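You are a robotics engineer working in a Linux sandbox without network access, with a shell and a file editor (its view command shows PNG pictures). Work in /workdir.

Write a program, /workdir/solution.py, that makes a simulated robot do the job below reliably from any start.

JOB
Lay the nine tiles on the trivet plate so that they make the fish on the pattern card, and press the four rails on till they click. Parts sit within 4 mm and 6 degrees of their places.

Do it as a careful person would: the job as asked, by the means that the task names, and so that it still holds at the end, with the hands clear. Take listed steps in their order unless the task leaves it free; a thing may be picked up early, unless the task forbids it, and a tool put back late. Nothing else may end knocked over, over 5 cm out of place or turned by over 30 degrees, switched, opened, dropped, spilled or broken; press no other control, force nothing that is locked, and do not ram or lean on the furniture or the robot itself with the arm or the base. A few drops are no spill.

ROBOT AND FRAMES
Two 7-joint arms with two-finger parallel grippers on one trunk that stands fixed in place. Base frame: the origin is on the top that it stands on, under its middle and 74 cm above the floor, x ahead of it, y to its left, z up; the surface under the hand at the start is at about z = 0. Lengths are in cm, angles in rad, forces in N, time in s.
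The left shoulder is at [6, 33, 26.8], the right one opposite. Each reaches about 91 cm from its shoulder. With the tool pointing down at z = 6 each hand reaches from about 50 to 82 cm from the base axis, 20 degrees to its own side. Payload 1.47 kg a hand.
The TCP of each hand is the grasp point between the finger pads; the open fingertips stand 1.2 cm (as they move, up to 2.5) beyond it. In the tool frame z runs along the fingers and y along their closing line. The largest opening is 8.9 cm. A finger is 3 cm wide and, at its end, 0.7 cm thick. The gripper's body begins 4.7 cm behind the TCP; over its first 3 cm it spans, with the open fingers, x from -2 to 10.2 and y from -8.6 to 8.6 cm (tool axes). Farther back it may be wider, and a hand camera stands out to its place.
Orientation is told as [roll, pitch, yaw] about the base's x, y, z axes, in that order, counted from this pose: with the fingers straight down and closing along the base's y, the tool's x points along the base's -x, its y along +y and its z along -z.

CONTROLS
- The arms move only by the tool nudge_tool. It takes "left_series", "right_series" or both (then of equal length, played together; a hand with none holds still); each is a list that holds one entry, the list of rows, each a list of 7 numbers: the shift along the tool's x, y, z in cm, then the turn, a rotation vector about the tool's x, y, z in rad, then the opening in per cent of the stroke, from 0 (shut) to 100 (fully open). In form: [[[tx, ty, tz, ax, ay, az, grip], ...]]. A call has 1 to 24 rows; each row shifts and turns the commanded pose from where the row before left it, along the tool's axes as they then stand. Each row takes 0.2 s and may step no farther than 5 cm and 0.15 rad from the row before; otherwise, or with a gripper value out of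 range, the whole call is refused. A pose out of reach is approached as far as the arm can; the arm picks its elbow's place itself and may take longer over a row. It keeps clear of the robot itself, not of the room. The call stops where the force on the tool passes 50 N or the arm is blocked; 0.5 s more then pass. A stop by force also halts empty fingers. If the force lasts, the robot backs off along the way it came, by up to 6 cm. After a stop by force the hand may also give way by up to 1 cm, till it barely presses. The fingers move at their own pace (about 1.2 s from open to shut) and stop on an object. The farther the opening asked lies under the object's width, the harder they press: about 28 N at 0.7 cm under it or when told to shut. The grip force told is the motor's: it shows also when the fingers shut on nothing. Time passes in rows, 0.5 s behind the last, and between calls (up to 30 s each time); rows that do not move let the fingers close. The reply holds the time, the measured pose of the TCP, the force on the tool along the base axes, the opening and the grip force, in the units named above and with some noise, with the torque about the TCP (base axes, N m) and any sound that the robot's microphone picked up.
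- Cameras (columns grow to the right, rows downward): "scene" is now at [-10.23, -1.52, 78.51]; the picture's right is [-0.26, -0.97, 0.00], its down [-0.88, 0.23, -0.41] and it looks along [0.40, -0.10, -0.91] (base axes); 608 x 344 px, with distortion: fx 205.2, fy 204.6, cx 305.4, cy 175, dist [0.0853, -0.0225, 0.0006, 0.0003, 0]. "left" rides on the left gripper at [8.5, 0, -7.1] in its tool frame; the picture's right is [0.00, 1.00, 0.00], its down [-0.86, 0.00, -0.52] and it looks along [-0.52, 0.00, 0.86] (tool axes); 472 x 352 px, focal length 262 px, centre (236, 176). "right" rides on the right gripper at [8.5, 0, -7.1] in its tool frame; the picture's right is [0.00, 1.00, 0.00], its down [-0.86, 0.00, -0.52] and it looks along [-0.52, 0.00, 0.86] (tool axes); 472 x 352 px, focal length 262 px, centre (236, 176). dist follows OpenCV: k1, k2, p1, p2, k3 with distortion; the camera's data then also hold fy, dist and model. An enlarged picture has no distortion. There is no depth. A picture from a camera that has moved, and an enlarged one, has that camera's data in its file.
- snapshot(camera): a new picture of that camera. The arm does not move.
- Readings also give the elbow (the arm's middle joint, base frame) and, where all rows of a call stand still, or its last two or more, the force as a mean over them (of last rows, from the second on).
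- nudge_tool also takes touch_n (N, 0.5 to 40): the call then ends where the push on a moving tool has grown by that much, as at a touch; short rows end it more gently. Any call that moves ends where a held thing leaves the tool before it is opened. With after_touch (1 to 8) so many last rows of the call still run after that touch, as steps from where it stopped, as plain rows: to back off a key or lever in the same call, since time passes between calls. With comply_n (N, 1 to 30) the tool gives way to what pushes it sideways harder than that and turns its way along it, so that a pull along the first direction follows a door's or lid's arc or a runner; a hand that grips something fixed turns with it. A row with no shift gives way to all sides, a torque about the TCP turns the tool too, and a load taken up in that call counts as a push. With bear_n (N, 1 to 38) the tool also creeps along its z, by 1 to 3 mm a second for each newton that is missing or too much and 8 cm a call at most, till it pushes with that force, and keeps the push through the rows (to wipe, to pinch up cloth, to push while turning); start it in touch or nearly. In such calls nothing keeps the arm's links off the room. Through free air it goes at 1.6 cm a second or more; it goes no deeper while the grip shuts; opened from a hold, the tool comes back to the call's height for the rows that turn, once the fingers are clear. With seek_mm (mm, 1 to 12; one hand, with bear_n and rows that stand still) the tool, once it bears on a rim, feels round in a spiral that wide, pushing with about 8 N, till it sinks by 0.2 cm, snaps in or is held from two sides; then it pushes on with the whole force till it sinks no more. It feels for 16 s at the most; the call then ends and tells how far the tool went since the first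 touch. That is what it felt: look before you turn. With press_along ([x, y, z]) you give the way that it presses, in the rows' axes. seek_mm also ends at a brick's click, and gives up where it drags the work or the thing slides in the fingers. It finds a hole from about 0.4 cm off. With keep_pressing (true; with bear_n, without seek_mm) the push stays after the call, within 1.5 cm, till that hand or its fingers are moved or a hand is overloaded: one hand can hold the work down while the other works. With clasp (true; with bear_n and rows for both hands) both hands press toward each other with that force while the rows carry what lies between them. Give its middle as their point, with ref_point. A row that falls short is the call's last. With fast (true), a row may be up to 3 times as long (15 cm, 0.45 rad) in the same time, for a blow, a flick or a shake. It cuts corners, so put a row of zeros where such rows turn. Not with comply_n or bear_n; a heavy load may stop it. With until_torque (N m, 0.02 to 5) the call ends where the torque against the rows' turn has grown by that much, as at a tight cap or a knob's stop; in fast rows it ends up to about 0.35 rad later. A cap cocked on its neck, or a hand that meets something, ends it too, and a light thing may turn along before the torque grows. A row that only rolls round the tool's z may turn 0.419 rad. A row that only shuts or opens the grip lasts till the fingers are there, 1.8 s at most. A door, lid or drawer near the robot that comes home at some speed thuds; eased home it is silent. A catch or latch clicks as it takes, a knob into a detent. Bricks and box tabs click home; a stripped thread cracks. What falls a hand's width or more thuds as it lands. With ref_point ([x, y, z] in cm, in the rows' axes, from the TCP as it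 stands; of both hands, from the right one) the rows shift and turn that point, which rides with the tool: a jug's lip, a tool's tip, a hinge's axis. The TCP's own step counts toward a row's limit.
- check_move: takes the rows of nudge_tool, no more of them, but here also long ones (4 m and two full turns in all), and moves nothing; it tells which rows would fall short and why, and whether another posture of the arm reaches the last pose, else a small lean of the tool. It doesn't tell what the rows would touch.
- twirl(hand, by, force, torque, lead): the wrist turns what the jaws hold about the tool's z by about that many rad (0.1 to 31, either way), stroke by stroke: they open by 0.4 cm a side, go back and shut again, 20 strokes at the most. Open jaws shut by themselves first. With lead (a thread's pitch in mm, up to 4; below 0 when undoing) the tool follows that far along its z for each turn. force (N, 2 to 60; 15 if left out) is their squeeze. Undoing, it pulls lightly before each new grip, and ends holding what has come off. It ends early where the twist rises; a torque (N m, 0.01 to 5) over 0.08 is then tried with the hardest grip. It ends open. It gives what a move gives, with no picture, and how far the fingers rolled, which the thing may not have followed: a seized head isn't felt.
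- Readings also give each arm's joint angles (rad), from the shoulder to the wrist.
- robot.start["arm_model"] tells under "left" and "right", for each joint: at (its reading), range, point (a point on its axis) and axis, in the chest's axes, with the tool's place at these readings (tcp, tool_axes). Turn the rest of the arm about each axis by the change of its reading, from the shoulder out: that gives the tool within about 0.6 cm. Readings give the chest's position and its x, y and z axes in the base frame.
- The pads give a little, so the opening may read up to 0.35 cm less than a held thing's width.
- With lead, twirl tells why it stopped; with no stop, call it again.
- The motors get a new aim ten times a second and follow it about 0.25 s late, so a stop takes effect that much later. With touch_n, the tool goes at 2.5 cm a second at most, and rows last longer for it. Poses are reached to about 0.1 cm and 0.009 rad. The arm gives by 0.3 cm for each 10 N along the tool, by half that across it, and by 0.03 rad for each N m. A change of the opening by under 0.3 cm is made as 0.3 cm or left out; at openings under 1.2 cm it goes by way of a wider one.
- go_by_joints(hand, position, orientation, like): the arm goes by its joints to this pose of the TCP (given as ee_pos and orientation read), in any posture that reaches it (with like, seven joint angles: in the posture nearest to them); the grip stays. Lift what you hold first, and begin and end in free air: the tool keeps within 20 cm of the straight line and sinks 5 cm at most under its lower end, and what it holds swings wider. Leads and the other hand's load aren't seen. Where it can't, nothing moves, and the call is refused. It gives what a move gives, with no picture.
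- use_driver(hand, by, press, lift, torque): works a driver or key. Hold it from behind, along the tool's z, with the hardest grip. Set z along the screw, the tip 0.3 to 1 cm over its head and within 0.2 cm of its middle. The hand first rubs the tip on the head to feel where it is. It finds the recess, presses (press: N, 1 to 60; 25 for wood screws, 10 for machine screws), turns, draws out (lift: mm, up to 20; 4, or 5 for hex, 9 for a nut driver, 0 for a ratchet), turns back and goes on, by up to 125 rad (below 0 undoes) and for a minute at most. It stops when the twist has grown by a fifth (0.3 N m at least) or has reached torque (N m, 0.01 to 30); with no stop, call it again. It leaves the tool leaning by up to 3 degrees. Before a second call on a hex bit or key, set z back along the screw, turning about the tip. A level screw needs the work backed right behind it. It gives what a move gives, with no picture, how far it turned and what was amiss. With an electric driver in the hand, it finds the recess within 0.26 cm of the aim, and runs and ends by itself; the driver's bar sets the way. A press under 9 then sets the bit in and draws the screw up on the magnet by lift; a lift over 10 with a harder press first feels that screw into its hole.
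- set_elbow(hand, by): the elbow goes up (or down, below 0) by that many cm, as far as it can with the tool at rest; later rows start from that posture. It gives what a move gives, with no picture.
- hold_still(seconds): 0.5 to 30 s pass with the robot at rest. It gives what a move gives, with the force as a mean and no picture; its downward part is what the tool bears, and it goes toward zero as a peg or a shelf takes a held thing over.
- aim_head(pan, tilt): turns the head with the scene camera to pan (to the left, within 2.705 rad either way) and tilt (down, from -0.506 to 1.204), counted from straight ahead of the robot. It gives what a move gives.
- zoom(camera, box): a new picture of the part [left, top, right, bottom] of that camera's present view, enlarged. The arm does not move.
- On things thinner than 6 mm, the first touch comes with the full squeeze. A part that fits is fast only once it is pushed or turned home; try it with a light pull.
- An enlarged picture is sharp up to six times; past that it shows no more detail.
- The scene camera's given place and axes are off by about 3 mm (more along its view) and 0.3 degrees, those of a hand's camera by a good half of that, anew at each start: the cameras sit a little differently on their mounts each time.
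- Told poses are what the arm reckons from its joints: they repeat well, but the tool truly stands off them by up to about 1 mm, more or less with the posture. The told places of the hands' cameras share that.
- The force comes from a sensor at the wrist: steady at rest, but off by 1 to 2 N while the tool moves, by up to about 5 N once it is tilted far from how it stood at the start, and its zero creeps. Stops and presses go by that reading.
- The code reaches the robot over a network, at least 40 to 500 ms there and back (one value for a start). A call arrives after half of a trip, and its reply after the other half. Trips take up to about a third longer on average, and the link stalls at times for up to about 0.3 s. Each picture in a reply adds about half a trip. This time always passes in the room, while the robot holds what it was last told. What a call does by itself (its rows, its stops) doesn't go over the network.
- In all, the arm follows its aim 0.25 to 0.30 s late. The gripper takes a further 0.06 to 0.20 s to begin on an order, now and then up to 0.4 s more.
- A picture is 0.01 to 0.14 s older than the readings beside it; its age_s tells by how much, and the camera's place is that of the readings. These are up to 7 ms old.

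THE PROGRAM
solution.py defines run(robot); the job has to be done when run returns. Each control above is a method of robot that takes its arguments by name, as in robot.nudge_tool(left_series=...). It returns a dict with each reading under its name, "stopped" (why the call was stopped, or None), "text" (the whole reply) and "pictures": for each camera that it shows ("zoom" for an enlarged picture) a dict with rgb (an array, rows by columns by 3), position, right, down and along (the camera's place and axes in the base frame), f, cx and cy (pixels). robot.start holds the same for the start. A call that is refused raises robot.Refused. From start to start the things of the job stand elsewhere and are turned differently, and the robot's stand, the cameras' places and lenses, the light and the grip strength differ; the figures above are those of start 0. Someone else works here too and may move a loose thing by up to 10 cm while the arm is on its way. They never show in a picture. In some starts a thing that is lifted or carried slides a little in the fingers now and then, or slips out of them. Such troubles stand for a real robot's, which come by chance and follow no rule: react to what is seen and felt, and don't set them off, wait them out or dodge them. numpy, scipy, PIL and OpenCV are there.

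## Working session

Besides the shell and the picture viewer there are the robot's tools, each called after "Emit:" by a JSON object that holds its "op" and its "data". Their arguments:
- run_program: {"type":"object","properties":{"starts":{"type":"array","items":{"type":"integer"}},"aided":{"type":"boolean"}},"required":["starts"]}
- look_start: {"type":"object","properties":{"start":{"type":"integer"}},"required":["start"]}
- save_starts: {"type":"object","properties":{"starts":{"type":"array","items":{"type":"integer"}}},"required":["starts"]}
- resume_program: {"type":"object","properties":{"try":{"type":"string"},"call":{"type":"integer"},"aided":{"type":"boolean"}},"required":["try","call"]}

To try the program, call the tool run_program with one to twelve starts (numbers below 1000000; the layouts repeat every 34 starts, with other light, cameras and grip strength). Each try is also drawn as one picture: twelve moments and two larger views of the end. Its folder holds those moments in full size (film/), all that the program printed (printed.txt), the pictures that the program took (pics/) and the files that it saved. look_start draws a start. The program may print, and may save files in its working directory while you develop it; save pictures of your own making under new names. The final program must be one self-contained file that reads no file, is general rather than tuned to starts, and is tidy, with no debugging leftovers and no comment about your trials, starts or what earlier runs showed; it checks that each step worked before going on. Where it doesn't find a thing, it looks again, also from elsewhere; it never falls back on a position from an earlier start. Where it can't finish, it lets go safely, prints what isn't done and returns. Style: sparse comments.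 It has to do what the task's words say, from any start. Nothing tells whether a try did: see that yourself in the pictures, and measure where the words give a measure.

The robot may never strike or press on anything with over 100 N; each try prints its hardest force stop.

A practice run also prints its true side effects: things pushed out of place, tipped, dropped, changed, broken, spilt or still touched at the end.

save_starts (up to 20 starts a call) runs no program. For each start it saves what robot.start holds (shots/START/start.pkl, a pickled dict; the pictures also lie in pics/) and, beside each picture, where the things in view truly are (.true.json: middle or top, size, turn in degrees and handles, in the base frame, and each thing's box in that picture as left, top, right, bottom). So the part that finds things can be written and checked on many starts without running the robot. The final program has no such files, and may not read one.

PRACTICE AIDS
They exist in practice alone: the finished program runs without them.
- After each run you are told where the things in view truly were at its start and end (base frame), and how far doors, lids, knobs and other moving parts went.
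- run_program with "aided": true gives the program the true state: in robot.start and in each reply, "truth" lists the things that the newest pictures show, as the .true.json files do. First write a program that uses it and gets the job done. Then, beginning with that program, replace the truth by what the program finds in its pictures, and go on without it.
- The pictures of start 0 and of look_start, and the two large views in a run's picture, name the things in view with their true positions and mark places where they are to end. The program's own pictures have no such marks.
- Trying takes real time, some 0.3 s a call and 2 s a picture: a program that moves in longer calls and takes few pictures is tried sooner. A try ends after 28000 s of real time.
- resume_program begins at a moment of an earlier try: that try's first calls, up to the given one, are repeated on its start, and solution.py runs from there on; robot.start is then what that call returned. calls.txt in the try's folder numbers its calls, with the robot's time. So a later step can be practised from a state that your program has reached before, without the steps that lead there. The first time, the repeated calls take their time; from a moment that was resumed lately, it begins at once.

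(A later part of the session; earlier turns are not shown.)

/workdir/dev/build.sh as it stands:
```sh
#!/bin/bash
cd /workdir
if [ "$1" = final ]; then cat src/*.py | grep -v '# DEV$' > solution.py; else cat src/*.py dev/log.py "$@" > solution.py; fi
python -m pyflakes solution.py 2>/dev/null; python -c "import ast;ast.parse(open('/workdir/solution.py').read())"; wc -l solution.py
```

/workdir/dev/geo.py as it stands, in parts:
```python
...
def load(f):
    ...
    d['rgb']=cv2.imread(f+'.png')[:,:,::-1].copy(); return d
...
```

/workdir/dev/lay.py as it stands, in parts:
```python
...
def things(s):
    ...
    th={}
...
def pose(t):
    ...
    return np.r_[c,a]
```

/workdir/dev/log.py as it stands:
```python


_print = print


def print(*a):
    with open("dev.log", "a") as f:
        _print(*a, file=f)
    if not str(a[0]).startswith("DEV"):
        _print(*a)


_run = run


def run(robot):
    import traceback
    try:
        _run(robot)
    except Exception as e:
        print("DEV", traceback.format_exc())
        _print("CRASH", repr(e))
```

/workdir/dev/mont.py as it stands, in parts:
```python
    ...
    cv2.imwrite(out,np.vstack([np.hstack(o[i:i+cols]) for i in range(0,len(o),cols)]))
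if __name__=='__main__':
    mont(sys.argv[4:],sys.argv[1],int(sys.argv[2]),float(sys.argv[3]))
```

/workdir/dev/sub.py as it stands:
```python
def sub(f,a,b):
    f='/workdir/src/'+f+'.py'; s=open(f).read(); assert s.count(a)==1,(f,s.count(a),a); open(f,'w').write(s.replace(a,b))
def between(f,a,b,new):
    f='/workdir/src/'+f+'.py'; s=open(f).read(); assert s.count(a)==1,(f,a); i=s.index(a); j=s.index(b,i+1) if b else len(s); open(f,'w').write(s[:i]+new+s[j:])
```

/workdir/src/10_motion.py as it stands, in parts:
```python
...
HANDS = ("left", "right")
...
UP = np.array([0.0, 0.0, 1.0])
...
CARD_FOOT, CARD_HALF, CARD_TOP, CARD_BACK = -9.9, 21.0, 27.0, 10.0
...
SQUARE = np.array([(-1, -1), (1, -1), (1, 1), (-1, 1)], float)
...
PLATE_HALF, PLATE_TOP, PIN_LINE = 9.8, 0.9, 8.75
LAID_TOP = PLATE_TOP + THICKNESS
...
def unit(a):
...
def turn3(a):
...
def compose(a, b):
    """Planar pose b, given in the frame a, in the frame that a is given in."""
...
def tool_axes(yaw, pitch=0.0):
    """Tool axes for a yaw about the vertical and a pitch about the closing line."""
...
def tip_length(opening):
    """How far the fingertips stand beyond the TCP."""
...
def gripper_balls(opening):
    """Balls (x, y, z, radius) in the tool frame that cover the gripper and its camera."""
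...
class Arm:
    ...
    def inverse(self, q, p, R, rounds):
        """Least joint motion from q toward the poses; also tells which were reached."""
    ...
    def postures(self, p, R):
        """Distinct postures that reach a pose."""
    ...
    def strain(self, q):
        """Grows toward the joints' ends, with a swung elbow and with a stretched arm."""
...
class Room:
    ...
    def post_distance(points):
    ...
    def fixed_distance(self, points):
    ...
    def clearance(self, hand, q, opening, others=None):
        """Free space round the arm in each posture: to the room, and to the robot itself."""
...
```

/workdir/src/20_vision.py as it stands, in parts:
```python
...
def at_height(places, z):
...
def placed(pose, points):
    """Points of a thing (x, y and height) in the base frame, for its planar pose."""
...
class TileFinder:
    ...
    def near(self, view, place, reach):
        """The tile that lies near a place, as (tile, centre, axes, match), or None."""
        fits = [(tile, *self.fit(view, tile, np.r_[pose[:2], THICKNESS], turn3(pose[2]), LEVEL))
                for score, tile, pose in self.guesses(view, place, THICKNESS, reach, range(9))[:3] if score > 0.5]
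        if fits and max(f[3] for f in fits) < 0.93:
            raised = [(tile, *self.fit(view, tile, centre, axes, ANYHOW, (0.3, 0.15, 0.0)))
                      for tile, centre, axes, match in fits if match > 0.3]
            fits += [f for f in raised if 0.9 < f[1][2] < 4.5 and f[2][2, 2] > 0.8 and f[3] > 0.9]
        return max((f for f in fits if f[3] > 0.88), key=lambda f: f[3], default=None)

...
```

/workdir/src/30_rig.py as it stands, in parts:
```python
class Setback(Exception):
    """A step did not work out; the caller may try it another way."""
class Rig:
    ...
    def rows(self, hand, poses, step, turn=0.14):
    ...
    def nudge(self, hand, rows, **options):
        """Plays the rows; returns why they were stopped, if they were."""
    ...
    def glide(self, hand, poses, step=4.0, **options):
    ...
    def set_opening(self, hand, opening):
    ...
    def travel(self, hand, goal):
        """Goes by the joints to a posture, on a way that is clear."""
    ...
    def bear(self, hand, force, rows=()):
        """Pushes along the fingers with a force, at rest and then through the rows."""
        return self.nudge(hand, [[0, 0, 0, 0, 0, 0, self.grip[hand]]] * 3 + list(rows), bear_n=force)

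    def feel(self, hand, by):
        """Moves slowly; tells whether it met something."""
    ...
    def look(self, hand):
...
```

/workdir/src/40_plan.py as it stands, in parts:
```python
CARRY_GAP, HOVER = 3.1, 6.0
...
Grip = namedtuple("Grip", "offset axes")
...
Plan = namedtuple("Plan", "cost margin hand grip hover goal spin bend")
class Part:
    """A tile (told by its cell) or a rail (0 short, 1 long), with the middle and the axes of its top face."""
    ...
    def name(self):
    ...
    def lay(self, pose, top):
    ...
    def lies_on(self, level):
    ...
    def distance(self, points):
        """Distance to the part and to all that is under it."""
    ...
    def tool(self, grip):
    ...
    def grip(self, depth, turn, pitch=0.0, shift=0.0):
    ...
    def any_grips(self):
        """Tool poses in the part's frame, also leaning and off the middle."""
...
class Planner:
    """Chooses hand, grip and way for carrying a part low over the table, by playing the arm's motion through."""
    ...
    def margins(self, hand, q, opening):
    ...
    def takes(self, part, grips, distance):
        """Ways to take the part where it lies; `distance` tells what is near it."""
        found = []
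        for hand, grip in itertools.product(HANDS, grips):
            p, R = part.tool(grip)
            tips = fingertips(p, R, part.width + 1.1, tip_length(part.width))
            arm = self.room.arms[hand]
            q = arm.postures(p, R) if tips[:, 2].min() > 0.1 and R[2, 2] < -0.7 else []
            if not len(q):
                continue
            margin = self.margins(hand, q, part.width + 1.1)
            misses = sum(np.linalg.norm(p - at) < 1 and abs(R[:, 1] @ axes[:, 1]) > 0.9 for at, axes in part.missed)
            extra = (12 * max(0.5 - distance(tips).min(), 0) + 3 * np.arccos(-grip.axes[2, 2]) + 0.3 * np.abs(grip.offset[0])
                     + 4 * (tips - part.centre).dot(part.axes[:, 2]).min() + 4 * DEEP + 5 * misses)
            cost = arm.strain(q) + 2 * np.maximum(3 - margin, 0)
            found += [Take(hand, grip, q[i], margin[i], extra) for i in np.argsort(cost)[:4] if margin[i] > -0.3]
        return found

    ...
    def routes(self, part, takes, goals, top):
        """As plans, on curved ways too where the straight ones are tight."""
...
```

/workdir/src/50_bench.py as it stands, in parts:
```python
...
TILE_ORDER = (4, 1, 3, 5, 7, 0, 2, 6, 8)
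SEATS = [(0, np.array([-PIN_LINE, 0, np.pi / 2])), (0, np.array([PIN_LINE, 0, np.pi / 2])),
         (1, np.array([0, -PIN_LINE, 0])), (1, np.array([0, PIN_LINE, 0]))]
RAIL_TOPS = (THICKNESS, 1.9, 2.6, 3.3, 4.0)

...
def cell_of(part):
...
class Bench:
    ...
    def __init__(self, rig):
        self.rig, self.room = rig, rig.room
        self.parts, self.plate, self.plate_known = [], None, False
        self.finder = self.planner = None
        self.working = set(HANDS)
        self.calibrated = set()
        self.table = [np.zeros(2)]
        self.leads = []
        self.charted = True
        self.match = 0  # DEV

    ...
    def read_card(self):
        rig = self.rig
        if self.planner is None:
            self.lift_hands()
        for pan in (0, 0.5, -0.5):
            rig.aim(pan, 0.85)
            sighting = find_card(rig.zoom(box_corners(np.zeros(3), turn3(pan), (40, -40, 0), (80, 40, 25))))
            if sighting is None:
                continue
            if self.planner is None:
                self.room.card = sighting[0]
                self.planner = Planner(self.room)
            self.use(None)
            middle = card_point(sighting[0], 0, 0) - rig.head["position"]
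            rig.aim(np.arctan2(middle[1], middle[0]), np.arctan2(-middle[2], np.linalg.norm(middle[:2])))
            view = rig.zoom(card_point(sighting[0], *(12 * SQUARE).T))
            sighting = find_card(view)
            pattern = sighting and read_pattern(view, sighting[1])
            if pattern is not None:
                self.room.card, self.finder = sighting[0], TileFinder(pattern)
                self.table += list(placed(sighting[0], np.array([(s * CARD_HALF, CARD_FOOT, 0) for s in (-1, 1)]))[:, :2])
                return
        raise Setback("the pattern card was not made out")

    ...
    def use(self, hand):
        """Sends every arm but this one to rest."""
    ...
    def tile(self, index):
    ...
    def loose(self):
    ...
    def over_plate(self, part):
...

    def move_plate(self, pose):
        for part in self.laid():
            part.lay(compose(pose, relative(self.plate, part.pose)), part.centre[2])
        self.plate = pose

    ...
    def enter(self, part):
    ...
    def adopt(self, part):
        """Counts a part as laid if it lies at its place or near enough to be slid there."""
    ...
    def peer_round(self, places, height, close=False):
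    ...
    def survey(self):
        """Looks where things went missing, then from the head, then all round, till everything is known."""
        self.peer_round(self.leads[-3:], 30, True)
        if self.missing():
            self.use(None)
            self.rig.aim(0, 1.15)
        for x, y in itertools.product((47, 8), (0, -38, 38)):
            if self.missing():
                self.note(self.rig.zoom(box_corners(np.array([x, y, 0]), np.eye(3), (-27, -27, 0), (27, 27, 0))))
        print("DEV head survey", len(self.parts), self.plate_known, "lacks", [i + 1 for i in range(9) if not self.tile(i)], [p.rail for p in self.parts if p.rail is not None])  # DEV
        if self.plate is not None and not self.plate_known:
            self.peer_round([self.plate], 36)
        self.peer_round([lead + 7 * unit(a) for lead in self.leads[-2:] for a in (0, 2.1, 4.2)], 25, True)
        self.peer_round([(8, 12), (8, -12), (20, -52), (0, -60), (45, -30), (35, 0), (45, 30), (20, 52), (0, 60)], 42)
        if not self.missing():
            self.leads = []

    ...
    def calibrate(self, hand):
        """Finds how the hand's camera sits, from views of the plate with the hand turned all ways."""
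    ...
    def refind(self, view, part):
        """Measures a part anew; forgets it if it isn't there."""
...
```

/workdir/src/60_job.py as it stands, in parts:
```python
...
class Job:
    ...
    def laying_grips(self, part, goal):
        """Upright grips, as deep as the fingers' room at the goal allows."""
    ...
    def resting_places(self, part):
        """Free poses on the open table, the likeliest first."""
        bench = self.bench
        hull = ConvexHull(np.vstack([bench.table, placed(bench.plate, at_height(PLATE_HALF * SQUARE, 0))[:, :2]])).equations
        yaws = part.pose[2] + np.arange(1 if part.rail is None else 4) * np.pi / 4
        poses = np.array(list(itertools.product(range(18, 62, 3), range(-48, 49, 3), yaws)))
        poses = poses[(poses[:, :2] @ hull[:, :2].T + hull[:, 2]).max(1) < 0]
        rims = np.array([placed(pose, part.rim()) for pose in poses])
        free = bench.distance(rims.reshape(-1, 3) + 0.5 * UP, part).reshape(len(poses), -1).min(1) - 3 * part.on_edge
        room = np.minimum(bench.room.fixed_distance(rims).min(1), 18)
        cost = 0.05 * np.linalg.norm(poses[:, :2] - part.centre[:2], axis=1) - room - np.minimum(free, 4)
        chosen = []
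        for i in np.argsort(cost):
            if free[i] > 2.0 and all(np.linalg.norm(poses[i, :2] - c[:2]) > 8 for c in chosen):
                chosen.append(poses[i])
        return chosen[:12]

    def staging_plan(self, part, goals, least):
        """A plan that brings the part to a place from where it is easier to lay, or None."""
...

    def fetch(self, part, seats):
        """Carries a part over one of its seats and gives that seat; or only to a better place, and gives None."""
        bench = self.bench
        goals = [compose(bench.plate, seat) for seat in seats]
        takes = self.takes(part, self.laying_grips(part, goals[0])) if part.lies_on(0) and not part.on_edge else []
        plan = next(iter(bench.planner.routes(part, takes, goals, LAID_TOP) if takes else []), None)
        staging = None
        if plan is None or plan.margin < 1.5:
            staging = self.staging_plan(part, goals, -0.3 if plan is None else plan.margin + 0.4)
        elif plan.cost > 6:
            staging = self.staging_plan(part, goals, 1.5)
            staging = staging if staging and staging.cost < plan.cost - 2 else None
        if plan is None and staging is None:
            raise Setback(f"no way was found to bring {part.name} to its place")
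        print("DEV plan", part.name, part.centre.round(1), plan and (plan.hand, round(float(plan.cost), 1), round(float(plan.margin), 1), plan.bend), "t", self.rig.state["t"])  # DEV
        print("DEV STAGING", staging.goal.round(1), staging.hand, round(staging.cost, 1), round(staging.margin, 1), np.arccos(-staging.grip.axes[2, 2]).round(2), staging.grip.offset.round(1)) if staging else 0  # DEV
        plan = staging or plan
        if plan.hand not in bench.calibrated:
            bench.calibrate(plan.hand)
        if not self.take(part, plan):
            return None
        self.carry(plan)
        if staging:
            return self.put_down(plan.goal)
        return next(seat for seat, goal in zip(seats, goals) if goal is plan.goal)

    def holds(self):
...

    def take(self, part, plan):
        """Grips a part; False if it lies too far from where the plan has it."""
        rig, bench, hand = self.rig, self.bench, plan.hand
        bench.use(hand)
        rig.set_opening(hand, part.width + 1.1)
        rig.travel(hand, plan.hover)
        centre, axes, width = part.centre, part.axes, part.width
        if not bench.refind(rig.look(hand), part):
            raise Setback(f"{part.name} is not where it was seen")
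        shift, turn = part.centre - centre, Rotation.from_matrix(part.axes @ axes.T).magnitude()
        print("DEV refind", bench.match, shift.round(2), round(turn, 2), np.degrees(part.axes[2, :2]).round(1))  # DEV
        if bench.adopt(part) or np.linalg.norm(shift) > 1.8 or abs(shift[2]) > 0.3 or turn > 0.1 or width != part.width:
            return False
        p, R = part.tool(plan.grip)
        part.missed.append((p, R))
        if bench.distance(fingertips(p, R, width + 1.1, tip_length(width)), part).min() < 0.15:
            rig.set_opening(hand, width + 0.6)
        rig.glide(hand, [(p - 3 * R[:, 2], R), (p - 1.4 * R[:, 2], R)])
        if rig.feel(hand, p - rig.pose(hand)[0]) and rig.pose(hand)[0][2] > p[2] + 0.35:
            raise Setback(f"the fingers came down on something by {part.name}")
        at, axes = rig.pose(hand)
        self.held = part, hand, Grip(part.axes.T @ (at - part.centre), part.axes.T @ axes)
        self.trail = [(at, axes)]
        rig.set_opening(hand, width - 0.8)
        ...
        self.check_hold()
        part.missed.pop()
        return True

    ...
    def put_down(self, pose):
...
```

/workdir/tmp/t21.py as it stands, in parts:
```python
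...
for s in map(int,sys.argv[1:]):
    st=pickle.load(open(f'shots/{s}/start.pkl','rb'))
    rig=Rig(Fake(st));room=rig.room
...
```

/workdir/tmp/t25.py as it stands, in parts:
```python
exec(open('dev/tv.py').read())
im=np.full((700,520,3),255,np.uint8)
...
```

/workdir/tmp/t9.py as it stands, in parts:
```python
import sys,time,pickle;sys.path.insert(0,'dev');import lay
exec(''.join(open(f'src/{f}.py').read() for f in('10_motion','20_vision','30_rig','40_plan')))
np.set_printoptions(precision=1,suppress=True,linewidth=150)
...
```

View /workdir/tmp/m.png

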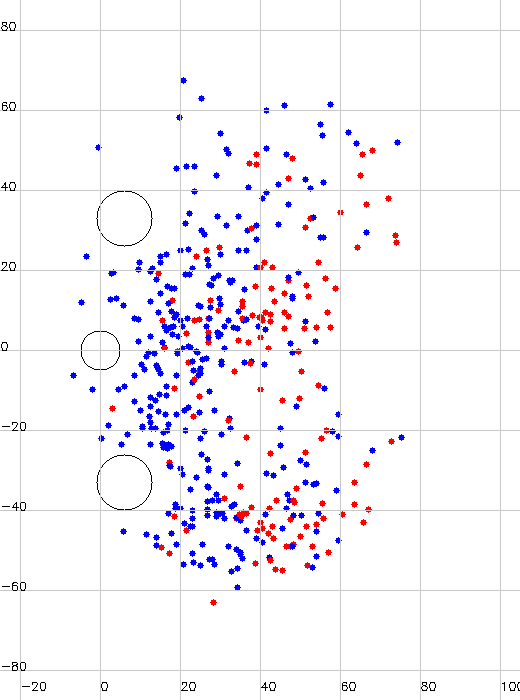

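```bash
cd /workdir && nproc && python - <<'E'
exec(open('/workdir/dev/sub.py').read())
sub('50_bench','itertools.product((47, 8), (0, -38, 38))','itertools.product((42, 8, 70), (0, -40, 40))')
sub('50_bench','''        self.peer_round([(8, 12), (8, -12), (20, -52), (0, -60), (45, -30), (35, 0), (45, 30), (20, 52), (0, 60)], 42)
''','''        self.peer_round(LOOKOUTS, 42)
''')
sub('50_bench','''RAIL_TOPS =''','''LOOKOUTS = [(8, 12), (8, -12), (20, -52), (0, -60), (45, -30), (35, 0), (45, 30), (20, 52), (0, 60), (55, 55), (70, 30),
            (70, -30), (55, -55)]
RAIL_TOPS =''')
sub('20_vision','if f[3] > 0.88)','if f[3] > 0.9)')
between('60_job','    def fetch(self, part, seats):','        if plan.hand not in bench.calibrated:','''    def choose_plan(self, part, goals):
        """A plan that leads to one of the goals, or to a better place where that is tight."""
        takes = self.takes(part, self.laying_grips(part, goals[0])) if part.lies_on(0) and not part.on_edge else []
        plan = next(iter(self.bench.planner.routes(part, takes, goals, LAID_TOP) if takes else []), None)
        staging = None
        if plan is None or plan.margin < 1.5:
            staging = self.staging_plan(part, goals, -0.3 if plan is None else plan.margin + 0.4)
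        elif plan.cost > 6:
            staging = self.staging_plan(part, goals, 1.5)
            staging = staging if staging and staging.cost < plan.cost - 2 else None
        if plan is None and staging is None:
            raise Setback(f"no way was found to bring {part.name} to its place")
        print("DEV plan", part.name, part.centre.round(1), plan and (plan.hand, round(float(plan.cost), 1), round(float(plan.margin), 1), plan.bend), "t", self.rig.state["t"])  # DEV
        print("DEV STAGING", staging.goal.round(1), staging.hand, round(staging.cost, 1), round(staging.margin, 1), np.arccos(-staging.grip.axes[2, 2]).round(2), staging.grip.offset.round(1)) if staging else 0  # DEV
        return staging or plan

    def fetch(self, part, seats):
        """Carries a part over one of its seats and gives that seat; or only to a better place, and gives None."""
        bench = self.bench
        goals = [compose(bench.plate, seat) for seat in seats]
        plan = self.choose_plan(part, goals)
''')
sub('60_job','''        if staging:
            return self.put_down(plan.goal)
        return next(seat for seat, goal in zip(seats, goals) if goal is plan.goal)
''','''        seat = next((seat for seat, goal in zip(seats, goals) if goal is plan.goal), None)
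        if seat is None:
            self.put_down(plan.goal)
        return seat
''')
E
cat > dev/plantest.py <<'E'
import os
os.environ['OMP_NUM_THREADS']=os.environ['OPENBLAS_NUM_THREADS']='1'
exec(open('dev/tv.py').read())
import pickle,multiprocessing as mp
_p=print
def print(*a): pass
class Fake:
    Refused=KeyError
    def __init__(s,st): s.start=st
def setup(s):
    st=pickle.load(open(f'shots/{s}/start.pkl','rb'))
    job=Job(Fake(st));b=job.bench;th=lay.things(s)
    b.room.card=lay.pose([t for t in th if t['name']=='pattern card'][0]);b.planner=Planner(b.room)
    pl=lay.pose([t for t in th if 'plate' in t['name']][0]);b.plate=pl;b.plate_known=True
    b.table += list(placed(b.room.card, np.array([(k * CARD_HALF, CARD_FOOT, 0) for k in (-1, 1)]))[:, :2])
    i=0
    for t in th:
        if 'tile' in t['name'] or 'rail' in t['name']:
            p=lay.pose(t)
            if 'tile' in t['name']: b.enter(Part(np.r_[p[:2],1.2],turn3(p[2]),tile=i));i+=1
            else: b.enter(Part(np.r_[p[:2],1.2],turn3(p[2]),rail=int('long' in t['name'])))
    return job
def one(s):
    job=setup(s);b=job.bench;o=f'{s} n={len(b.parts)}';t0=time.time()
    seq=[(b.tile(i),None) for i in TILE_ORDER if b.tile(i)]+[(None,x) for x in SEATS]
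    for part,x in seq:
        if part is None:
            goal=compose(b.plate,x[1])[:2];spare=[r for r in b.loose() if r.rail==x[0]]
            if not spare: continue
            part=min(spare,key=lambda r:np.linalg.norm(r.centre[:2]-goal));seats=[x[1],x[1]+[0,0,np.pi]]
        else: seats=[cell_of(part)]
        goals=[compose(b.plate,k) for k in seats]
        for k in range(3):
            try: plan=job.choose_plan(part,goals)
            except Setback: o+=f' | NONE {part.name}{part.centre[:2].round()}';break
            direct=any(g is plan.goal for g in goals)
            if not direct or plan.margin<1.5 or plan.cost>6: o+=f" | {'D' if direct else 'S'} {part.name.replace('tile ','T').replace('a ','')}{part.centre[:2].round().astype(int)} m{plan.margin:.1f} c{plan.cost:.0f}"
            if direct: break
            part.lay(plan.goal,1.2)
        part.lay(goals[0],LAID_TOP);part.seat=seats[0]
    return o+f' ({time.time()-t0:.0f}s)'
if __name__=='__main__':
    with mp.Pool(os.cpu_count()) as p:
        for o in p.imap(one,list(map(int,sys.argv[1:])) or range(34)): _p(o,flush=True)
E
cat dev/lay.py; timeout 570 python dev/plantest.py
```

```text
2
import json,glob,os,pickle,numpy as np
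def things(s):
    f=glob.glob(f'/workdir/runs/00[78]_start{s}/truth.json')
    if f: return json.load(open(sorted(f)[-1]))
    th={}
    for c in ['scene','left','right']:
        for t in json.load(open(f'/workdir/shots/{s}/pics/000_{c}.true.json'))['things']:
            th[(t['name'],tuple(t['centre']))]=t
    return list(th.values())
def pose(t):
    a=np.radians(t['yaw']);c=np.array(t['centre'][:2])
    if t['name']=='trivet plate': c=c-1.8*np.array([-np.sin(a),np.cos(a)])
    if t['name']=='short rail': a+=np.pi/2
    return np.r_[c,a]
0 n=13 | NONE tile 2[-7. -6.] | S T3[ 6 -9] m2.2 c4 | S long rail[14 19] m3.7 c0 (6s)
1 n=13 | S T4[14 -1] m2.9 c3 | S T6[10 22] m2.1 c5 (4s)
2 n=13 | S long rail[ 22 -45] m9.9 c2 (3s)
3 n=13 | S T5[19 46] m4.8 c4 | S T8[29 44] m5.1 c1 | S T3[ 0 51] m4.9 c4 | S T7[ 2 13] m3.0 c2 | S T9[20 58] m5.1 c3 | S short rail[39 46] m7.6 c1 | S long rail[47 43] m1.6 c6 (22s)
4 n=13 | S T1[12  0] m0.5 c7 | S T9[24 40] m4.0 c2 | S short rail[51 31] m3.3 c3 (31s)
5 n=13 | S T9[ 21 -43] m8.5 c2 (2s)
6 n=13 | S T8[  7 -21] m2.6 c5 | D short rail[50 -5] m1.0 c6 (20s)
7 n=13 | S T5[  5 -24] m2.0 c6 | S T8[ 14 -47] m5.4 c3 | S T1[8 8] m2.0 c4 | S T3[10 -4] m1.9 c5 | S T9[ 23 -40] m4.0 c2 | D long rail[ 34 -42] m1.5 c5 (14s)
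8 n=13 | S T5[14 -5] m4.0 c2 | S T8[ -2 -10] m1.0 c7 | S T9[14 18] m4.9 c1 | D short rail[55 -9] m-0.0 c8 (22s)
9 n=13 | S T2[11 -5] m2.3 c5 | S T8[10  8] m1.9 c5 (5s)
10 n=13 | S T8[10  2] m1.1 c7 | S T1[ 23 -44] m8.2 c2 (19s)
11 n=13 | S T8[12 -2] m0.8 c7 (29s)
12 n=13 | S T4[-3 24] m2.4 c7 | S T1[22 34] m5.1 c2 | S T9[22 46] m5.1 c2 (5s)
13 n=13 (2s)
14 n=13 (2s)
15 n=13 | S T1[ 54 -52] m2.8 c3 | S T9[ 17 -41] m2.3 c5 (5s)
16 n=13 | S T2[24 46] m9.2 c2 (3s)
17 n=13 | S T2[13  3] m2.1 c4 | S T8[-5 12] m0.3 c11 (20s)
18 n=13 (2s)
19 n=13 | S T6[ 18 -29] m3.4 c2 (3s)
20 n=13 | S T5[  5 -10] m3.2 c4 | S T8[ 6 11] m2.2 c4 | S long rail[ 17 -28] m4.8 c6 (7s)
21 n=13 | S T1[14 -4] m3.6 c1 | S T9[ 19 -40] m3.3 c3 (4s)
22 n=13 (2s)
23 n=13 | S T5[14 -4] m3.8 c1 | S long rail[ 18 -42] m5.3 c3 (5s)
24 n=13 | D short rail[ 56 -38] m0.9 c7 | S short rail[56 18] m2.8 c3 (6s)
25 n=13 | S T1[  0 -22] m1.8 c7 | S T1[ 27 -39] m5.1 c1 (9s)
26 n=13 | S T8[ 19 -49] m4.9 c3 | S T7[ 20 -40] m3.9 c3 (4s)
27 n=13 | S T5[ 9 -6] m0.9 c7 | S T8[  6 -45] m1.7 c9 | S T9[ 23 -44] m5.1 c3 (20s)
28 n=13 | S T1[ 19 -38] m2.7 c4 | S T9[ 14 -49] m4.3 c3 | S long rail[ 36 -41] m7.3 c1 | S long rail[52 14] m3.9 c2 (7s)
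29 n=13 | S T6[ 13 -24] m2.3 c6 | S T1[ 18 -46] m7.3 c2 | S T7[ 27 -38] m5.1 c1 | D short rail[ 48 -38] m1.5 c5 (22s)
30 n=13 | S short rail[16  0] m4.0 c3 | S short rail[ 44 -55] m7.6 c1 | S long rail[ 15 -49] m5.0 c2 (6s)
31 n=13 | S T5[ 17 -29] m3.3 c2 | S short rail[ 51 -26] m1.5 c7 | S long rail[ 17 -51] m2.5 c6 (10s)
32 n=13 | S T4[ 42 -31] m7.4 c0 | S T6[ 23 -53] m4.7 c2 | S T1[ 12 -46] m2.8 c5 | S T3[21 19] m7.4 c0 | S T7[ 23 -42] m5.1 c2 | S short rail[ 52 -54] m3.3 c2 (10s)
33 n=13 | S T8[ 4 13] m1.5 c6 | S long rail[  3 -14] m3.5 c3 (24s)
```

```bash
cd /workdir && cat > tmp/t26.py <<'E'
exec(open('dev/plantest.py').read().split("def one(")[0])
job=setup(0);b=job.bench;part=b.tile(1)
tk=job.takes(part,part.any_grips())
for t in sorted(tk,key=lambda t:-t.margin)[:8]:
    p,R=part.tool(t.grip);_p(t.hand,round(t.margin,1),round(t.cost,1),R[:,2],R[:,0],t.posture,[c.round(1) for c in b.room.clearance(t.hand,t.posture,6.1,b.planner.rest)])
_p(len(tk))
for g in part.any_grips():
    p,R=part.tool(g)
    gb=gripper_balls(6.1);m=(b.room.post_distance(p+gb[:,:3]@R.T)-gb[:,3]);o=[]
    for h in HANDS:
        q=b.room.arms[h].postures(p,R)
        o.append(b.planner.margins(h,q,6.1).max().round(1) if len(q) else None)
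    if m.min()>-1.5:_p(R[:,2],R[:,0],m.min().round(1),gb[m.argmin()],o)
E
python tmp/t26.py; python dev/mont.py tmp/m.png 2 1.3 runs/019_start0/pics/026_right.png runs/019_start0/pics/018_zoom.png
```

```text
0
[ 0.  0. -1.] [ 0.33 -0.95  0.  ] -0.9 [ 0.   -4.05 -1.93  1.7 ] [np.float64(-4.4), np.float64(-1.4)]
[-0.08  0.23 -0.97] [ 0.32 -0.92 -0.25] -0.1 [ 0.   -3.55  0.67  1.5 ] [np.float64(-3.3), np.float64(-0.6)]
[-0.16  0.45 -0.88] [ 0.29 -0.83 -0.48] 0.2 [ 0.   -3.55  0.67  1.5 ] [np.float64(-0.3), np.float64(-0.3)]
[ 0.45  0.16 -0.88] [0.83 0.29 0.48] -1.5 [ 0.   -6.89 -5.66  1.2 ] [np.float64(-2.0), np.float64(-2.0)]
[-0.08  0.23 -0.97] [-0.32  0.92  0.25] -0.1 [0.   3.55 0.67 1.5 ] [np.float64(-3.3), np.float64(-0.6)]
[-0.16  0.45 -0.88] [-0.29  0.83  0.48] 0.2 [0.   3.55 0.67 1.5 ] [np.float64(-0.3), np.float64(-0.3)]
[ 0.45  0.16 -0.88] [-0.83 -0.29 -0.48] -1.5 [ 0.    6.89 -5.66  1.2 ] [np.float64(-2.0), np.float64(-2.0)]
```

View /workdir/tmp/m.png

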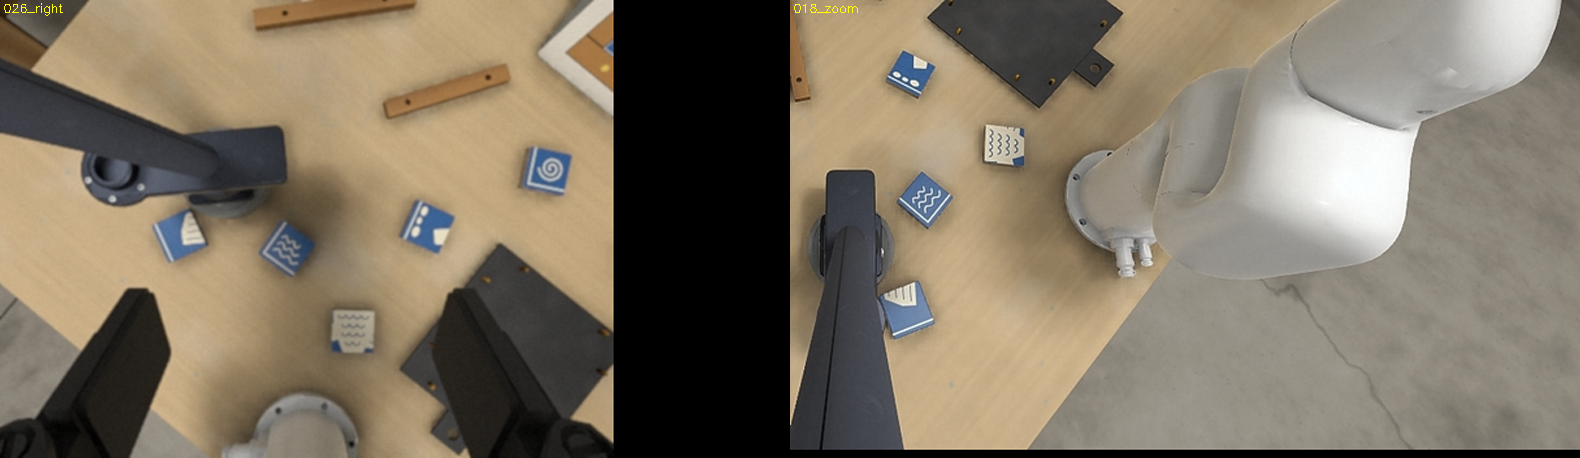

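```bash
cd /workdir && python - <<'E'
exec(open('/workdir/dev/sub.py').read())
sub('40_plan','''            margin = self.margins(hand, q, part.width + 1.1)
            misses''','''            room = distance(tips).min()
            margin = np.minimum(self.margins(hand, q, part.width + 1.1), 1.4 + 7 * room)
            misses''')
sub('40_plan','''            extra = (12 * max(0.5 - distance(tips).min(), 0) + 3''','''            extra = (6 * max(0.5 - room, 0) + 3''')
s=open('/workdir/src/40_plan.py').read()
s+='''
    def drag(self, part, way):
        """A plan for drawing a part along with the shut fingers set on its top, or None."""
        found = []
        for hand, yaw, pitch in itertools.product(HANDS, np.arange(8) * np.pi / 4, (0, -0.3, 0.3, -0.55, 0.55)):
            arm, R = self.room.arms[hand], tool_axes(yaw, pitch)
            offset = -R @ (-1.5 * np.sign(R[2, 0]) * (pitch != 0), 0, tip_length(0))
            q = arm.postures(part.centre + offset, R)
            if not len(q):
                continue
            hover, above = arm.inverse(q, part.centre + offset + HOVER * UP, R, 8)
            end, along = arm.inverse(q, part.centre + offset + np.r_[way, 0], R, 8)
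            margin = np.min([self.margins(hand, posture, 0) for posture in (hover, q, end)], axis=0)
            cost = arm.strain(q) + 2 * np.maximum(3 - margin, 0) + 3 * abs(pitch)
            found += [Plan(cost[i], margin[i], hand, Grip(offset, R), hover[i], way, 0, 0)
                      for i in np.flatnonzero(above & along & (margin > 0))]
        return min(found, key=lambda plan: plan.cost, default=None)
'''
open('/workdir/src/40_plan.py','w').write(s)
sub('50_bench','self.table = [np.zeros(2)]','self.table = [np.zeros(2)] + [arm.base for arm in self.room.arms.values()]')
sub('50_bench','''    def move_plate(self, pose):''','''    def off_table(self, places):
        """How far places lie outside the stretch of table that things were seen standing on."""
        hull = ConvexHull(np.vstack([self.table, placed(self.plate, at_height(PLATE_HALF * SQUARE, 0))[:, :2]])).equations
        return (places[..., :2] @ hull[:, :2].T + hull[:, 2]).max(-1)

    def move_plate(self, pose):''')
sub('60_job','''        hull = ConvexHull(np.vstack([bench.table, placed(bench.plate, at_height(PLATE_HALF * SQUARE, 0))[:, :2]])).equations
''','')
sub('60_job','''poses[(poses[:, :2] @ hull[:, :2].T + hull[:, 2]).max(1) < 0]''','''poses[bench.off_table(poses) < 0]''')
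sub('60_job','''        if plan is None and staging is None:
            raise Setback(f"no way was found to bring {part.name} to its place")
''','')
sub('60_job','''"""A plan that leads to one of the goals, or to a better place where that is tight."""''','''"""A plan that leads to one of the goals, or to a better place where that is tight; or None."""''')
sub('60_job','''        plan = self.choose_plan(part, goals)
        if plan.hand not in bench.calibrated:
            bench.calibrate(plan.hand)
''','''        plan = self.choose_plan(part, goals)
        if (plan is None or plan.margin < 0.7 or len(part.missed) > 2) and self.drag(part):
            return None
        if plan is None:
            raise Setback(f"no way was found to bring {part.name} to its place")
''')
between('60_job','    def take(self, part, plan):','        p, R = part.tool(plan.grip)','''    def approach(self, part, plan, opening):
        """Hovers over a part and measures it anew; False if it lies too far from where the plan has it."""
        rig, bench, hand = self.rig, self.bench, plan.hand
        if hand not in bench.calibrated:
            bench.calibrate(hand)
        bench.use(hand)
        rig.set_opening(hand, opening)
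        rig.travel(hand, plan.hover)
        centre, axes, width = part.centre, part.axes, part.width
        if not bench.refind(rig.look(hand), part):
            raise Setback(f"{part.name} is not where it was seen")
        shift, turn = part.centre - centre, Rotation.from_matrix(part.axes @ axes.T).magnitude()
        print("DEV refind", shift.round(2), round(turn, 2), np.degrees(part.axes[2, :2]).round(1))  # DEV
        near = np.linalg.norm(shift) < np.clip(plan.margin, 0.4, 1.8) and abs(shift[2]) < 0.3 and turn < 0.1
        return not bench.adopt(part) and near and width == part.width

    def way_out(self, part):
        """The short straight shift that gives a part the most room, or None."""
        bench = self.bench
        ways = np.array([length * unit(a) for length in (0, 2, 3.5, 5.5) for a in np.arange(16) * np.pi / 8])
        rim = part.centre + part.rim() @ part.axes.T - 0.5 * UP
        rims = rim + at_height(np.linspace(0, ways, 5), 0)[:, :, None]
        free = bench.distance(rims.reshape(-1, 3), part).reshape(rims.shape[:3]).min(-1)
        room = bench.room.fixed_distance(rims).min(-1)
        gain = np.minimum(room[-1], 8) + 3 * np.minimum(free[-1], 2) - 0.1 * np.linalg.norm(ways, axis=1)
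        blocked = np.minimum(free, room).min(0) < min(free[0, 0], room[0, 0], 0.6) - 0.15
        gain[blocked | (bench.off_table(part.centre[:2] + ways) > max(bench.off_table(part.centre), 0) + 1.5)] = -np.inf
        return ways[gain.argmax()] if gain.max() > gain[0] + 0.7 else None

    def drag(self, part):
        """Draws a part that is hard to get round into the open, with the fingertips on its top. False if that is no use."""
        rig, bench = self.rig, self.bench
        way = None if part.on_edge else self.way_out(part)
        plan = way is not None and bench.planner.drag(part, way)
        if not plan:
            return False
        print("DEV DRAG", part.name, way.round(1), plan.hand, round(plan.margin, 1), plan.grip.axes[:, 2].round(2))  # DEV
        if self.approach(part, plan, 0):
            hand, R = plan.hand, plan.grip.axes
            rig.glide(hand, [(part.centre + plan.grip.offset + 1.2 * UP, R)])
            if rig.feel(hand, -1.8 * UP):
                rig.bear(hand, 7, rig.rows(hand, [(rig.pose(hand)[0] + np.r_[way, 0], R)], 0.3))
                part.centre, part.missed = part.centre + np.r_[way, 0], []
                bench.charted &= not bench.over_plate(part)
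            rig.shift(hand, 3 * UP, 1.0)
        return True

    def take(self, part, plan):
        """Grips a part; False if it lies too far from where the plan has it."""
        rig, bench, hand, width = self.rig, self.bench, plan.hand, part.width
        if not self.approach(part, plan, width + 1.1):
            return False
''')
sub('30_rig','''        """Pushes along the fingers with a force, at rest and then through the rows."""
        return self.nudge(hand, [[0, 0, 0, 0, 0, 0, self.grip[hand]]] * 3 + list(rows), bear_n=force)''','''        """Pushes down with a force, at rest and then through the rows."""
        rest = [[0, 0, 0, 0, 0, 0, self.grip[hand]]] * 3
        return self.nudge(hand, rest + list(rows), bear_n=force, press_along=(-self.pose(hand)[1][2]).tolist())''')
s=open('/workdir/dev/plantest.py').read()
s=s.replace('''            try: plan=job.choose_plan(part,goals)
            except Setback: o+=f' | NONE {part.name}{part.centre[:2].round()}';break
''','''            plan=job.choose_plan(part,goals)
            if plan is None or plan.margin<0.7:
                way=job.way_out(part);dr=way is not None and b.planner.drag(part,way)
                o+=f' | DRAG {part.name}{part.centre[:2].round()} {way} {dr and (round(float(dr.margin),1),dr.grip.axes[:,2])}'
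                if dr: part.centre=part.centre+np.r_[way,0];continue
            if plan is None: o+=f' | NONE {part.name}{part.centre[:2].round()}';break
''')
open('/workdir/dev/plantest.py','w').write(s)
E
dev/build.sh; timeout 570 python dev/plantest.py 0 4 8 17 32 3 28
```

```text
1982 solution.py
0 n=13 | DRAG tile 2[-7. -6.] [ 2.1  -5.08] (0.3, array([-0.37,  0.37, -0.85])) | S T2[ -4 -11] m2.4 c6 | S T3[ 6 -9] m2.2 c4 | S long rail[14 19] m3.7 c0 (18s)
4 n=13 | DRAG tile 1[12. -0.] [3.89 3.89] (1.9, array([-0.52,  0.  , -0.85])) | S T9[24 40] m4.0 c2 | S short rail[51 31] m3.3 c3 (35s)
8 n=13 | S T5[14 -5] m4.0 c2 | S T8[ -2 -10] m1.0 c7 | S T9[14 18] m4.9 c1 | DRAG a short rail[55. -9.] [-5.08 -2.1 ] (2.1, array([ 0.,  0., -1.])) (21s)
17 n=13 | S T2[13  3] m2.1 c4 | DRAG tile 8[-5. 12.] [2.1  5.08] (3.1, array([ 0.52, -0.  , -0.85])) | S T8[-2 17] m1.9 c8 (21s)
32 n=13 | S T4[ 42 -31] m7.4 c0 | S T6[ 23 -53] m4.7 c2 | S T1[ 12 -46] m2.8 c5 | S T3[21 19] m7.4 c0 | S T7[ 23 -42] m5.1 c2 | S short rail[ 52 -54] m3.3 c2 (9s)
3 n=13 | S T5[19 46] m4.9 c4 | S T8[29 44] m5.1 c1 | S T3[ 0 51] m4.9 c4 | S T7[ 2 13] m3.0 c2 | S T9[20 58] m5.1 c3 | S short rail[39 46] m7.6 c1 | S long rail[47 43] m1.6 c6 (22s)
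28 n=13 | S T1[ 19 -38] m2.7 c4 | S T9[ 14 -49] m4.3 c3 | S long rail[ 36 -41] m7.3 c1 | S long rail[52 14] m3.9 c2 (7s)
```

Emit:
{"op": "run_program", "data": {"starts": [0,3,8,13]}}

```text
start 0: the program ran to its end; ended at 575 s after 289 calls; force stops 0; side effects: none; picture: runs/020_start0/film.png
truly, at the start (base frame, cm): trivet plate middle [30.7, -26.0, 1.0], turned 136.0 degrees; sgraffito tile middle [50.3, -41.4, 0.6], turned 135.0 degrees; sgraffito tile middle [-6.6, -6.4, 0.6], turned 109.0 degrees; sgraffito tile middle [6.1, -9.2, 0.6], turned 139.0 degrees; sgraffito tile middle [59.5, -47.5, 0.6], turned 56.0 degrees; sgraffito tile middle [12.9, -19.7, 0.6], turned -97.0 degrees; sgraffito tile middle [49.1, -14.2, 0.6], turned 87.0 degrees; sgraffito tile middle [54.2, -33.3, 0.6], turned 93.0 degrees; sgraffito tile middle [23.0, -8.1, 0.6], turned -120.0 degrees; sgraffito tile middle [37.8, -2.9, 0.6], turned -107.0 degrees; long rail middle [14.5, 19.2, 0.6], turned 3.0 degrees; short rail middle [27.0, 7.9, 0.6], turned 102.0 degrees; long rail middle [63.7, -33.0, 0.6], turned -46.0 degrees; short rail middle [72.9, -22.8, 0.6], turned 140.0 degrees; pattern card middle [60.0, 3.4, 13.3], turned -45.0 degrees
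truly, at the end (base frame, cm): trivet plate middle [30.7, -26.0, 1.0], turned 136.0 degrees; sgraffito tile middle [32.0, -31.7, 1.5], turned 136.0 degrees; sgraffito tile middle [28.5, -28.1, 1.5], turned 136.0 degrees; sgraffito tile middle [24.7, -24.8, 1.5], turned 136.0 degrees; sgraffito tile middle [35.5, -28.1, 1.5], turned 136.0 degrees; sgraffito tile middle [32.0, -24.5, 1.5], turned 135.0 degrees; sgraffito tile middle [28.2, -21.2, 1.5], turned 136.0 degrees; sgraffito tile middle [39.1, -24.4, 1.5], turned 136.0 degrees; sgraffito tile middle [35.6, -20.9, 1.5], turned 136.0 degrees; sgraffito tile middle [31.7, -17.6, 1.5], turned 136.0 degrees; long rail middle [14.5, 19.2, 0.6], turned 3.0 degrees; short rail middle [27.0, 7.9, 0.6], turned 102.0 degrees; long rail middle [63.7, -33.0, 0.6], turned -46.0 degrees; short rail middle [72.9, -22.8, 0.6], turned 140.0 degrees
Not done: tile 2 is not laid; 4 of the rails are not pressed on.

start 3: the program ran to its end; ended at 1114 s after 687 calls; force stops 0; side effects: none; picture: runs/020_start3/film.png
truly, at the start (base frame, cm): trivet plate middle [29.8, 26.6, 1.0], turned -92.0 degrees; sgraffito tile middle [22.1, -14.4, 0.6], turned 81.0 degrees; sgraffito tile middle [20.9, 67.4, 0.6], turned 147.0 degrees; sgraffito tile middle [-0.5, 50.7, 0.6], turned -93.0 degrees; sgraffito tile middle [22.5, 0.6, 0.6], turned -69.0 degrees; sgraffito tile middle [19.0, 45.5, 0.6], turned 49.0 degrees; sgraffito tile middle [24.7, 11.1, 0.6], turned 15.0 degrees; sgraffito tile middle [2.5, 12.7, 0.6], turned -31.0 degrees; sgraffito tile middle [29.0, 43.7, 0.6], turned 60.0 degrees; sgraffito tile middle [19.8, 58.2, 0.6], turned 155.0 degrees; long rail middle [47.0, 43.0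, 0.6], turned 87.0 degrees; short rail middle [39.1, 46.3, 0.6], turned 28.0 degrees; long rail middle [45.6, -12.6, 0.6], turned -14.0 degrees; short rail middle [42.1, 0.4, 0.6], turned 141.0 degrees; pattern card middle [60.4, 24.8, 13.3], turned -90.0 degrees
truly, at the end (base frame, cm): trivet plate middle [29.8, 26.6, 1.0], turned -92.0 degrees; sgraffito tile middle [33.3, 31.5, 1.5], turned -92.0 degrees; sgraffito tile middle [33.1, 26.5, 1.5], turned -92.0 degrees; sgraffito tile middle [32.9, 21.5, 1.5], turned -92.0 degrees; sgraffito tile middle [28.3, 31.9, 1.5], turned -93.0 degrees; sgraffito tile middle [28.1, 26.9, 1.5], turned -93.0 degrees; sgraffito tile middle [27.9, 21.8, 1.5], turned -92.0 degrees; sgraffito tile middle [23.3, 32.0, 1.5], turned -92.0 degrees; sgraffito tile middle [23.1, 27.0, 1.5], turned -92.0 degrees; sgraffito tile middle [22.9, 21.9, 1.5], turned -92.0 degrees; long rail middle [19.3, 27.0, 1.5], turned 88.0 degrees; short rail middle [39.1, 46.3, 0.6], turned 28.0 degrees; long rail middle [45.6, -12.6, 0.6], turned -14.0 degrees; short rail middle [28.4, 35.4, 1.5], turned 87.0 degrees
Not done: 2 of the rails are not pressed on.

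start 8: the program ran to its end; ended at 966 s after 493 calls; force stops 0; side effects: none; picture: runs/020_start8/film.png
truly, at the start (base frame, cm): trivet plate middle [33.4, -11.8, 1.0], turned -37.0 degrees; sgraffito tile middle [51.6, -28.6, 0.6], turned -144.0 degrees; sgraffito tile middle [24.0, -31.9, 0.6], turned -151.0 degrees; sgraffito tile middle [17.8, -24.0, 0.6], turned -62.0 degrees; sgraffito tile middle [26.8, -41.4, 0.6], turned -102.0 degrees; sgraffito tile middle [14.5, -4.9, 0.6], turned -99.0 degrees; sgraffito tile middle [45.2, -23.9, 0.6], turned 173.0 degrees; sgraffito tile middle [36.6, -45.0, 0.6], turned -113.0 degrees; sgraffito tile middle [-1.8, -9.8, 0.6], turned 44.0 degrees; sgraffito tile middle [14.0, 17.7, 0.6], turned 91.0 degrees; long rail middle [24.8, 7.6, 0.6], turned 38.0 degrees; short rail middle [26.5, 24.8, 0.6], turned -179.0 degrees; long rail middle [55.4, -22.0, 0.6], turned -39.0 degrees; short rail middle [54.7, -8.9, 0.6], turned -135.0 degrees; pattern card middle [54.1, 10.2, 13.3], turned -47.0 degrees
truly, at the end (base frame, cm): trivet plate middle [33.4, -11.8, 1.0], turned -37.0 degrees; sgraffito tile middle [31.3, -6.1, 1.5], turned -37.0 degrees; sgraffito tile middle [35.3, -9.1, 1.5], turned -37.0 degrees; sgraffito tile middle [39.4, -12.2, 1.5], turned -37.0 degrees; sgraffito tile middle [28.4, -10.2, 1.5], turned -37.0 degrees; sgraffito tile middle [32.4, -13.2, 1.5], turned -37.0 degrees; sgraffito tile middle [36.4, -16.2, 1.5], turned -37.0 degrees; sgraffito tile middle [25.2, -14.2, 1.5], turned -37.0 degrees; sgraffito tile middle [29.2, -17.2, 1.5], turned -37.0 degrees; sgraffito tile middle [33.2, -20.2, 1.5], turned -37.0 degrees; long rail middle [37.6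, -6.2, 1.5], turned -37.0 degrees; short rail middle [39.2, -18.5, 1.5], turned 143.0 degrees; long rail middle [27.0, -20.2, 1.5], turned -37.0 degrees; short rail middle [25.3, -7.9, 1.5], turned 143.0 degrees
The fish is laid and the four rails are pressed on.

start 13: the program ran to its end; ended at 837 s after 512 calls; force stops 0; side effects: none; picture: runs/020_start13/film.png
truly, at the start (base frame, cm): trivet plate middle [39.8, -15.9, 1.0], turned -93.0 degrees; sgraffito tile middle [13.9, -19.7, 0.6], turned -136.0 degrees; sgraffito tile middle [36.8, 29.8, 0.6], turned 133.0 degrees; sgraffito tile middle [16.8, 16.0, 0.6], turned 105.0 degrees; sgraffito tile middle [34.1, -41.8, 0.6], turned 104.0 degrees; sgraffito tile middle [16.6, -11.3, 0.6], turned -66.0 degrees; sgraffito tile middle [27.0, -34.4, 0.6], turned -93.0 degrees; sgraffito tile middle [54.2, -45.3, 0.6], turned -7.0 degrees; sgraffito tile middle [33.1, 17.4, 0.6], turned 162.0 degrees; sgraffito tile middle [18.3, 6.0, 0.6], turned -149.0 degrees; long rail middle [40.5, 7.3, 0.6], turned -90.0 degrees; short rail middle [47.2, 17.5, 0.6], turned 161.0 degrees; long rail middle [42.4, -39.6, 0.6], turned -88.0 degrees; short rail middle [48.3, -37.6, 0.6], turned 3.0 degrees; pattern card middle [65.9, -14.9, 13.3], turned -91.0 degrees
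truly, at the end (base frame, cm): trivet plate middle [39.8, -15.9, 1.0], turned -93.0 degrees; sgraffito tile middle [43.3, -10.9, 1.5], turned -93.0 degrees; sgraffito tile middle [43.1, -15.9, 1.5], turned -93.0 degrees; sgraffito tile middle [42.8, -20.9, 1.5], turned -92.0 degrees; sgraffito tile middle [38.3, -10.9, 1.5], turned -92.0 degrees; sgraffito tile middle [38.0, -15.8, 1.5], turned -92.0 degrees; sgraffito tile middle [37.8, -20.8, 1.5], turned -92.0 degrees; sgraffito tile middle [33.2, -10.4, 1.5], turned -93.0 degrees; sgraffito tile middle [33.0, -15.4, 1.5], turned -93.0 degrees; sgraffito tile middle [32.8, -20.4, 1.5], turned -93.0 degrees; long rail middle [29.2, -15.4, 1.5], turned -93.0 degrees; short rail middle [38.4, -7.0, 1.5], turned 87.0 degrees; long rail middle [46.7, -16.2, 1.5], turned -93.0 degrees; short rail middle [37.6, -24.5, 1.5], turned 87.0 degrees
The fish is laid and the four rails are pressed on.
```

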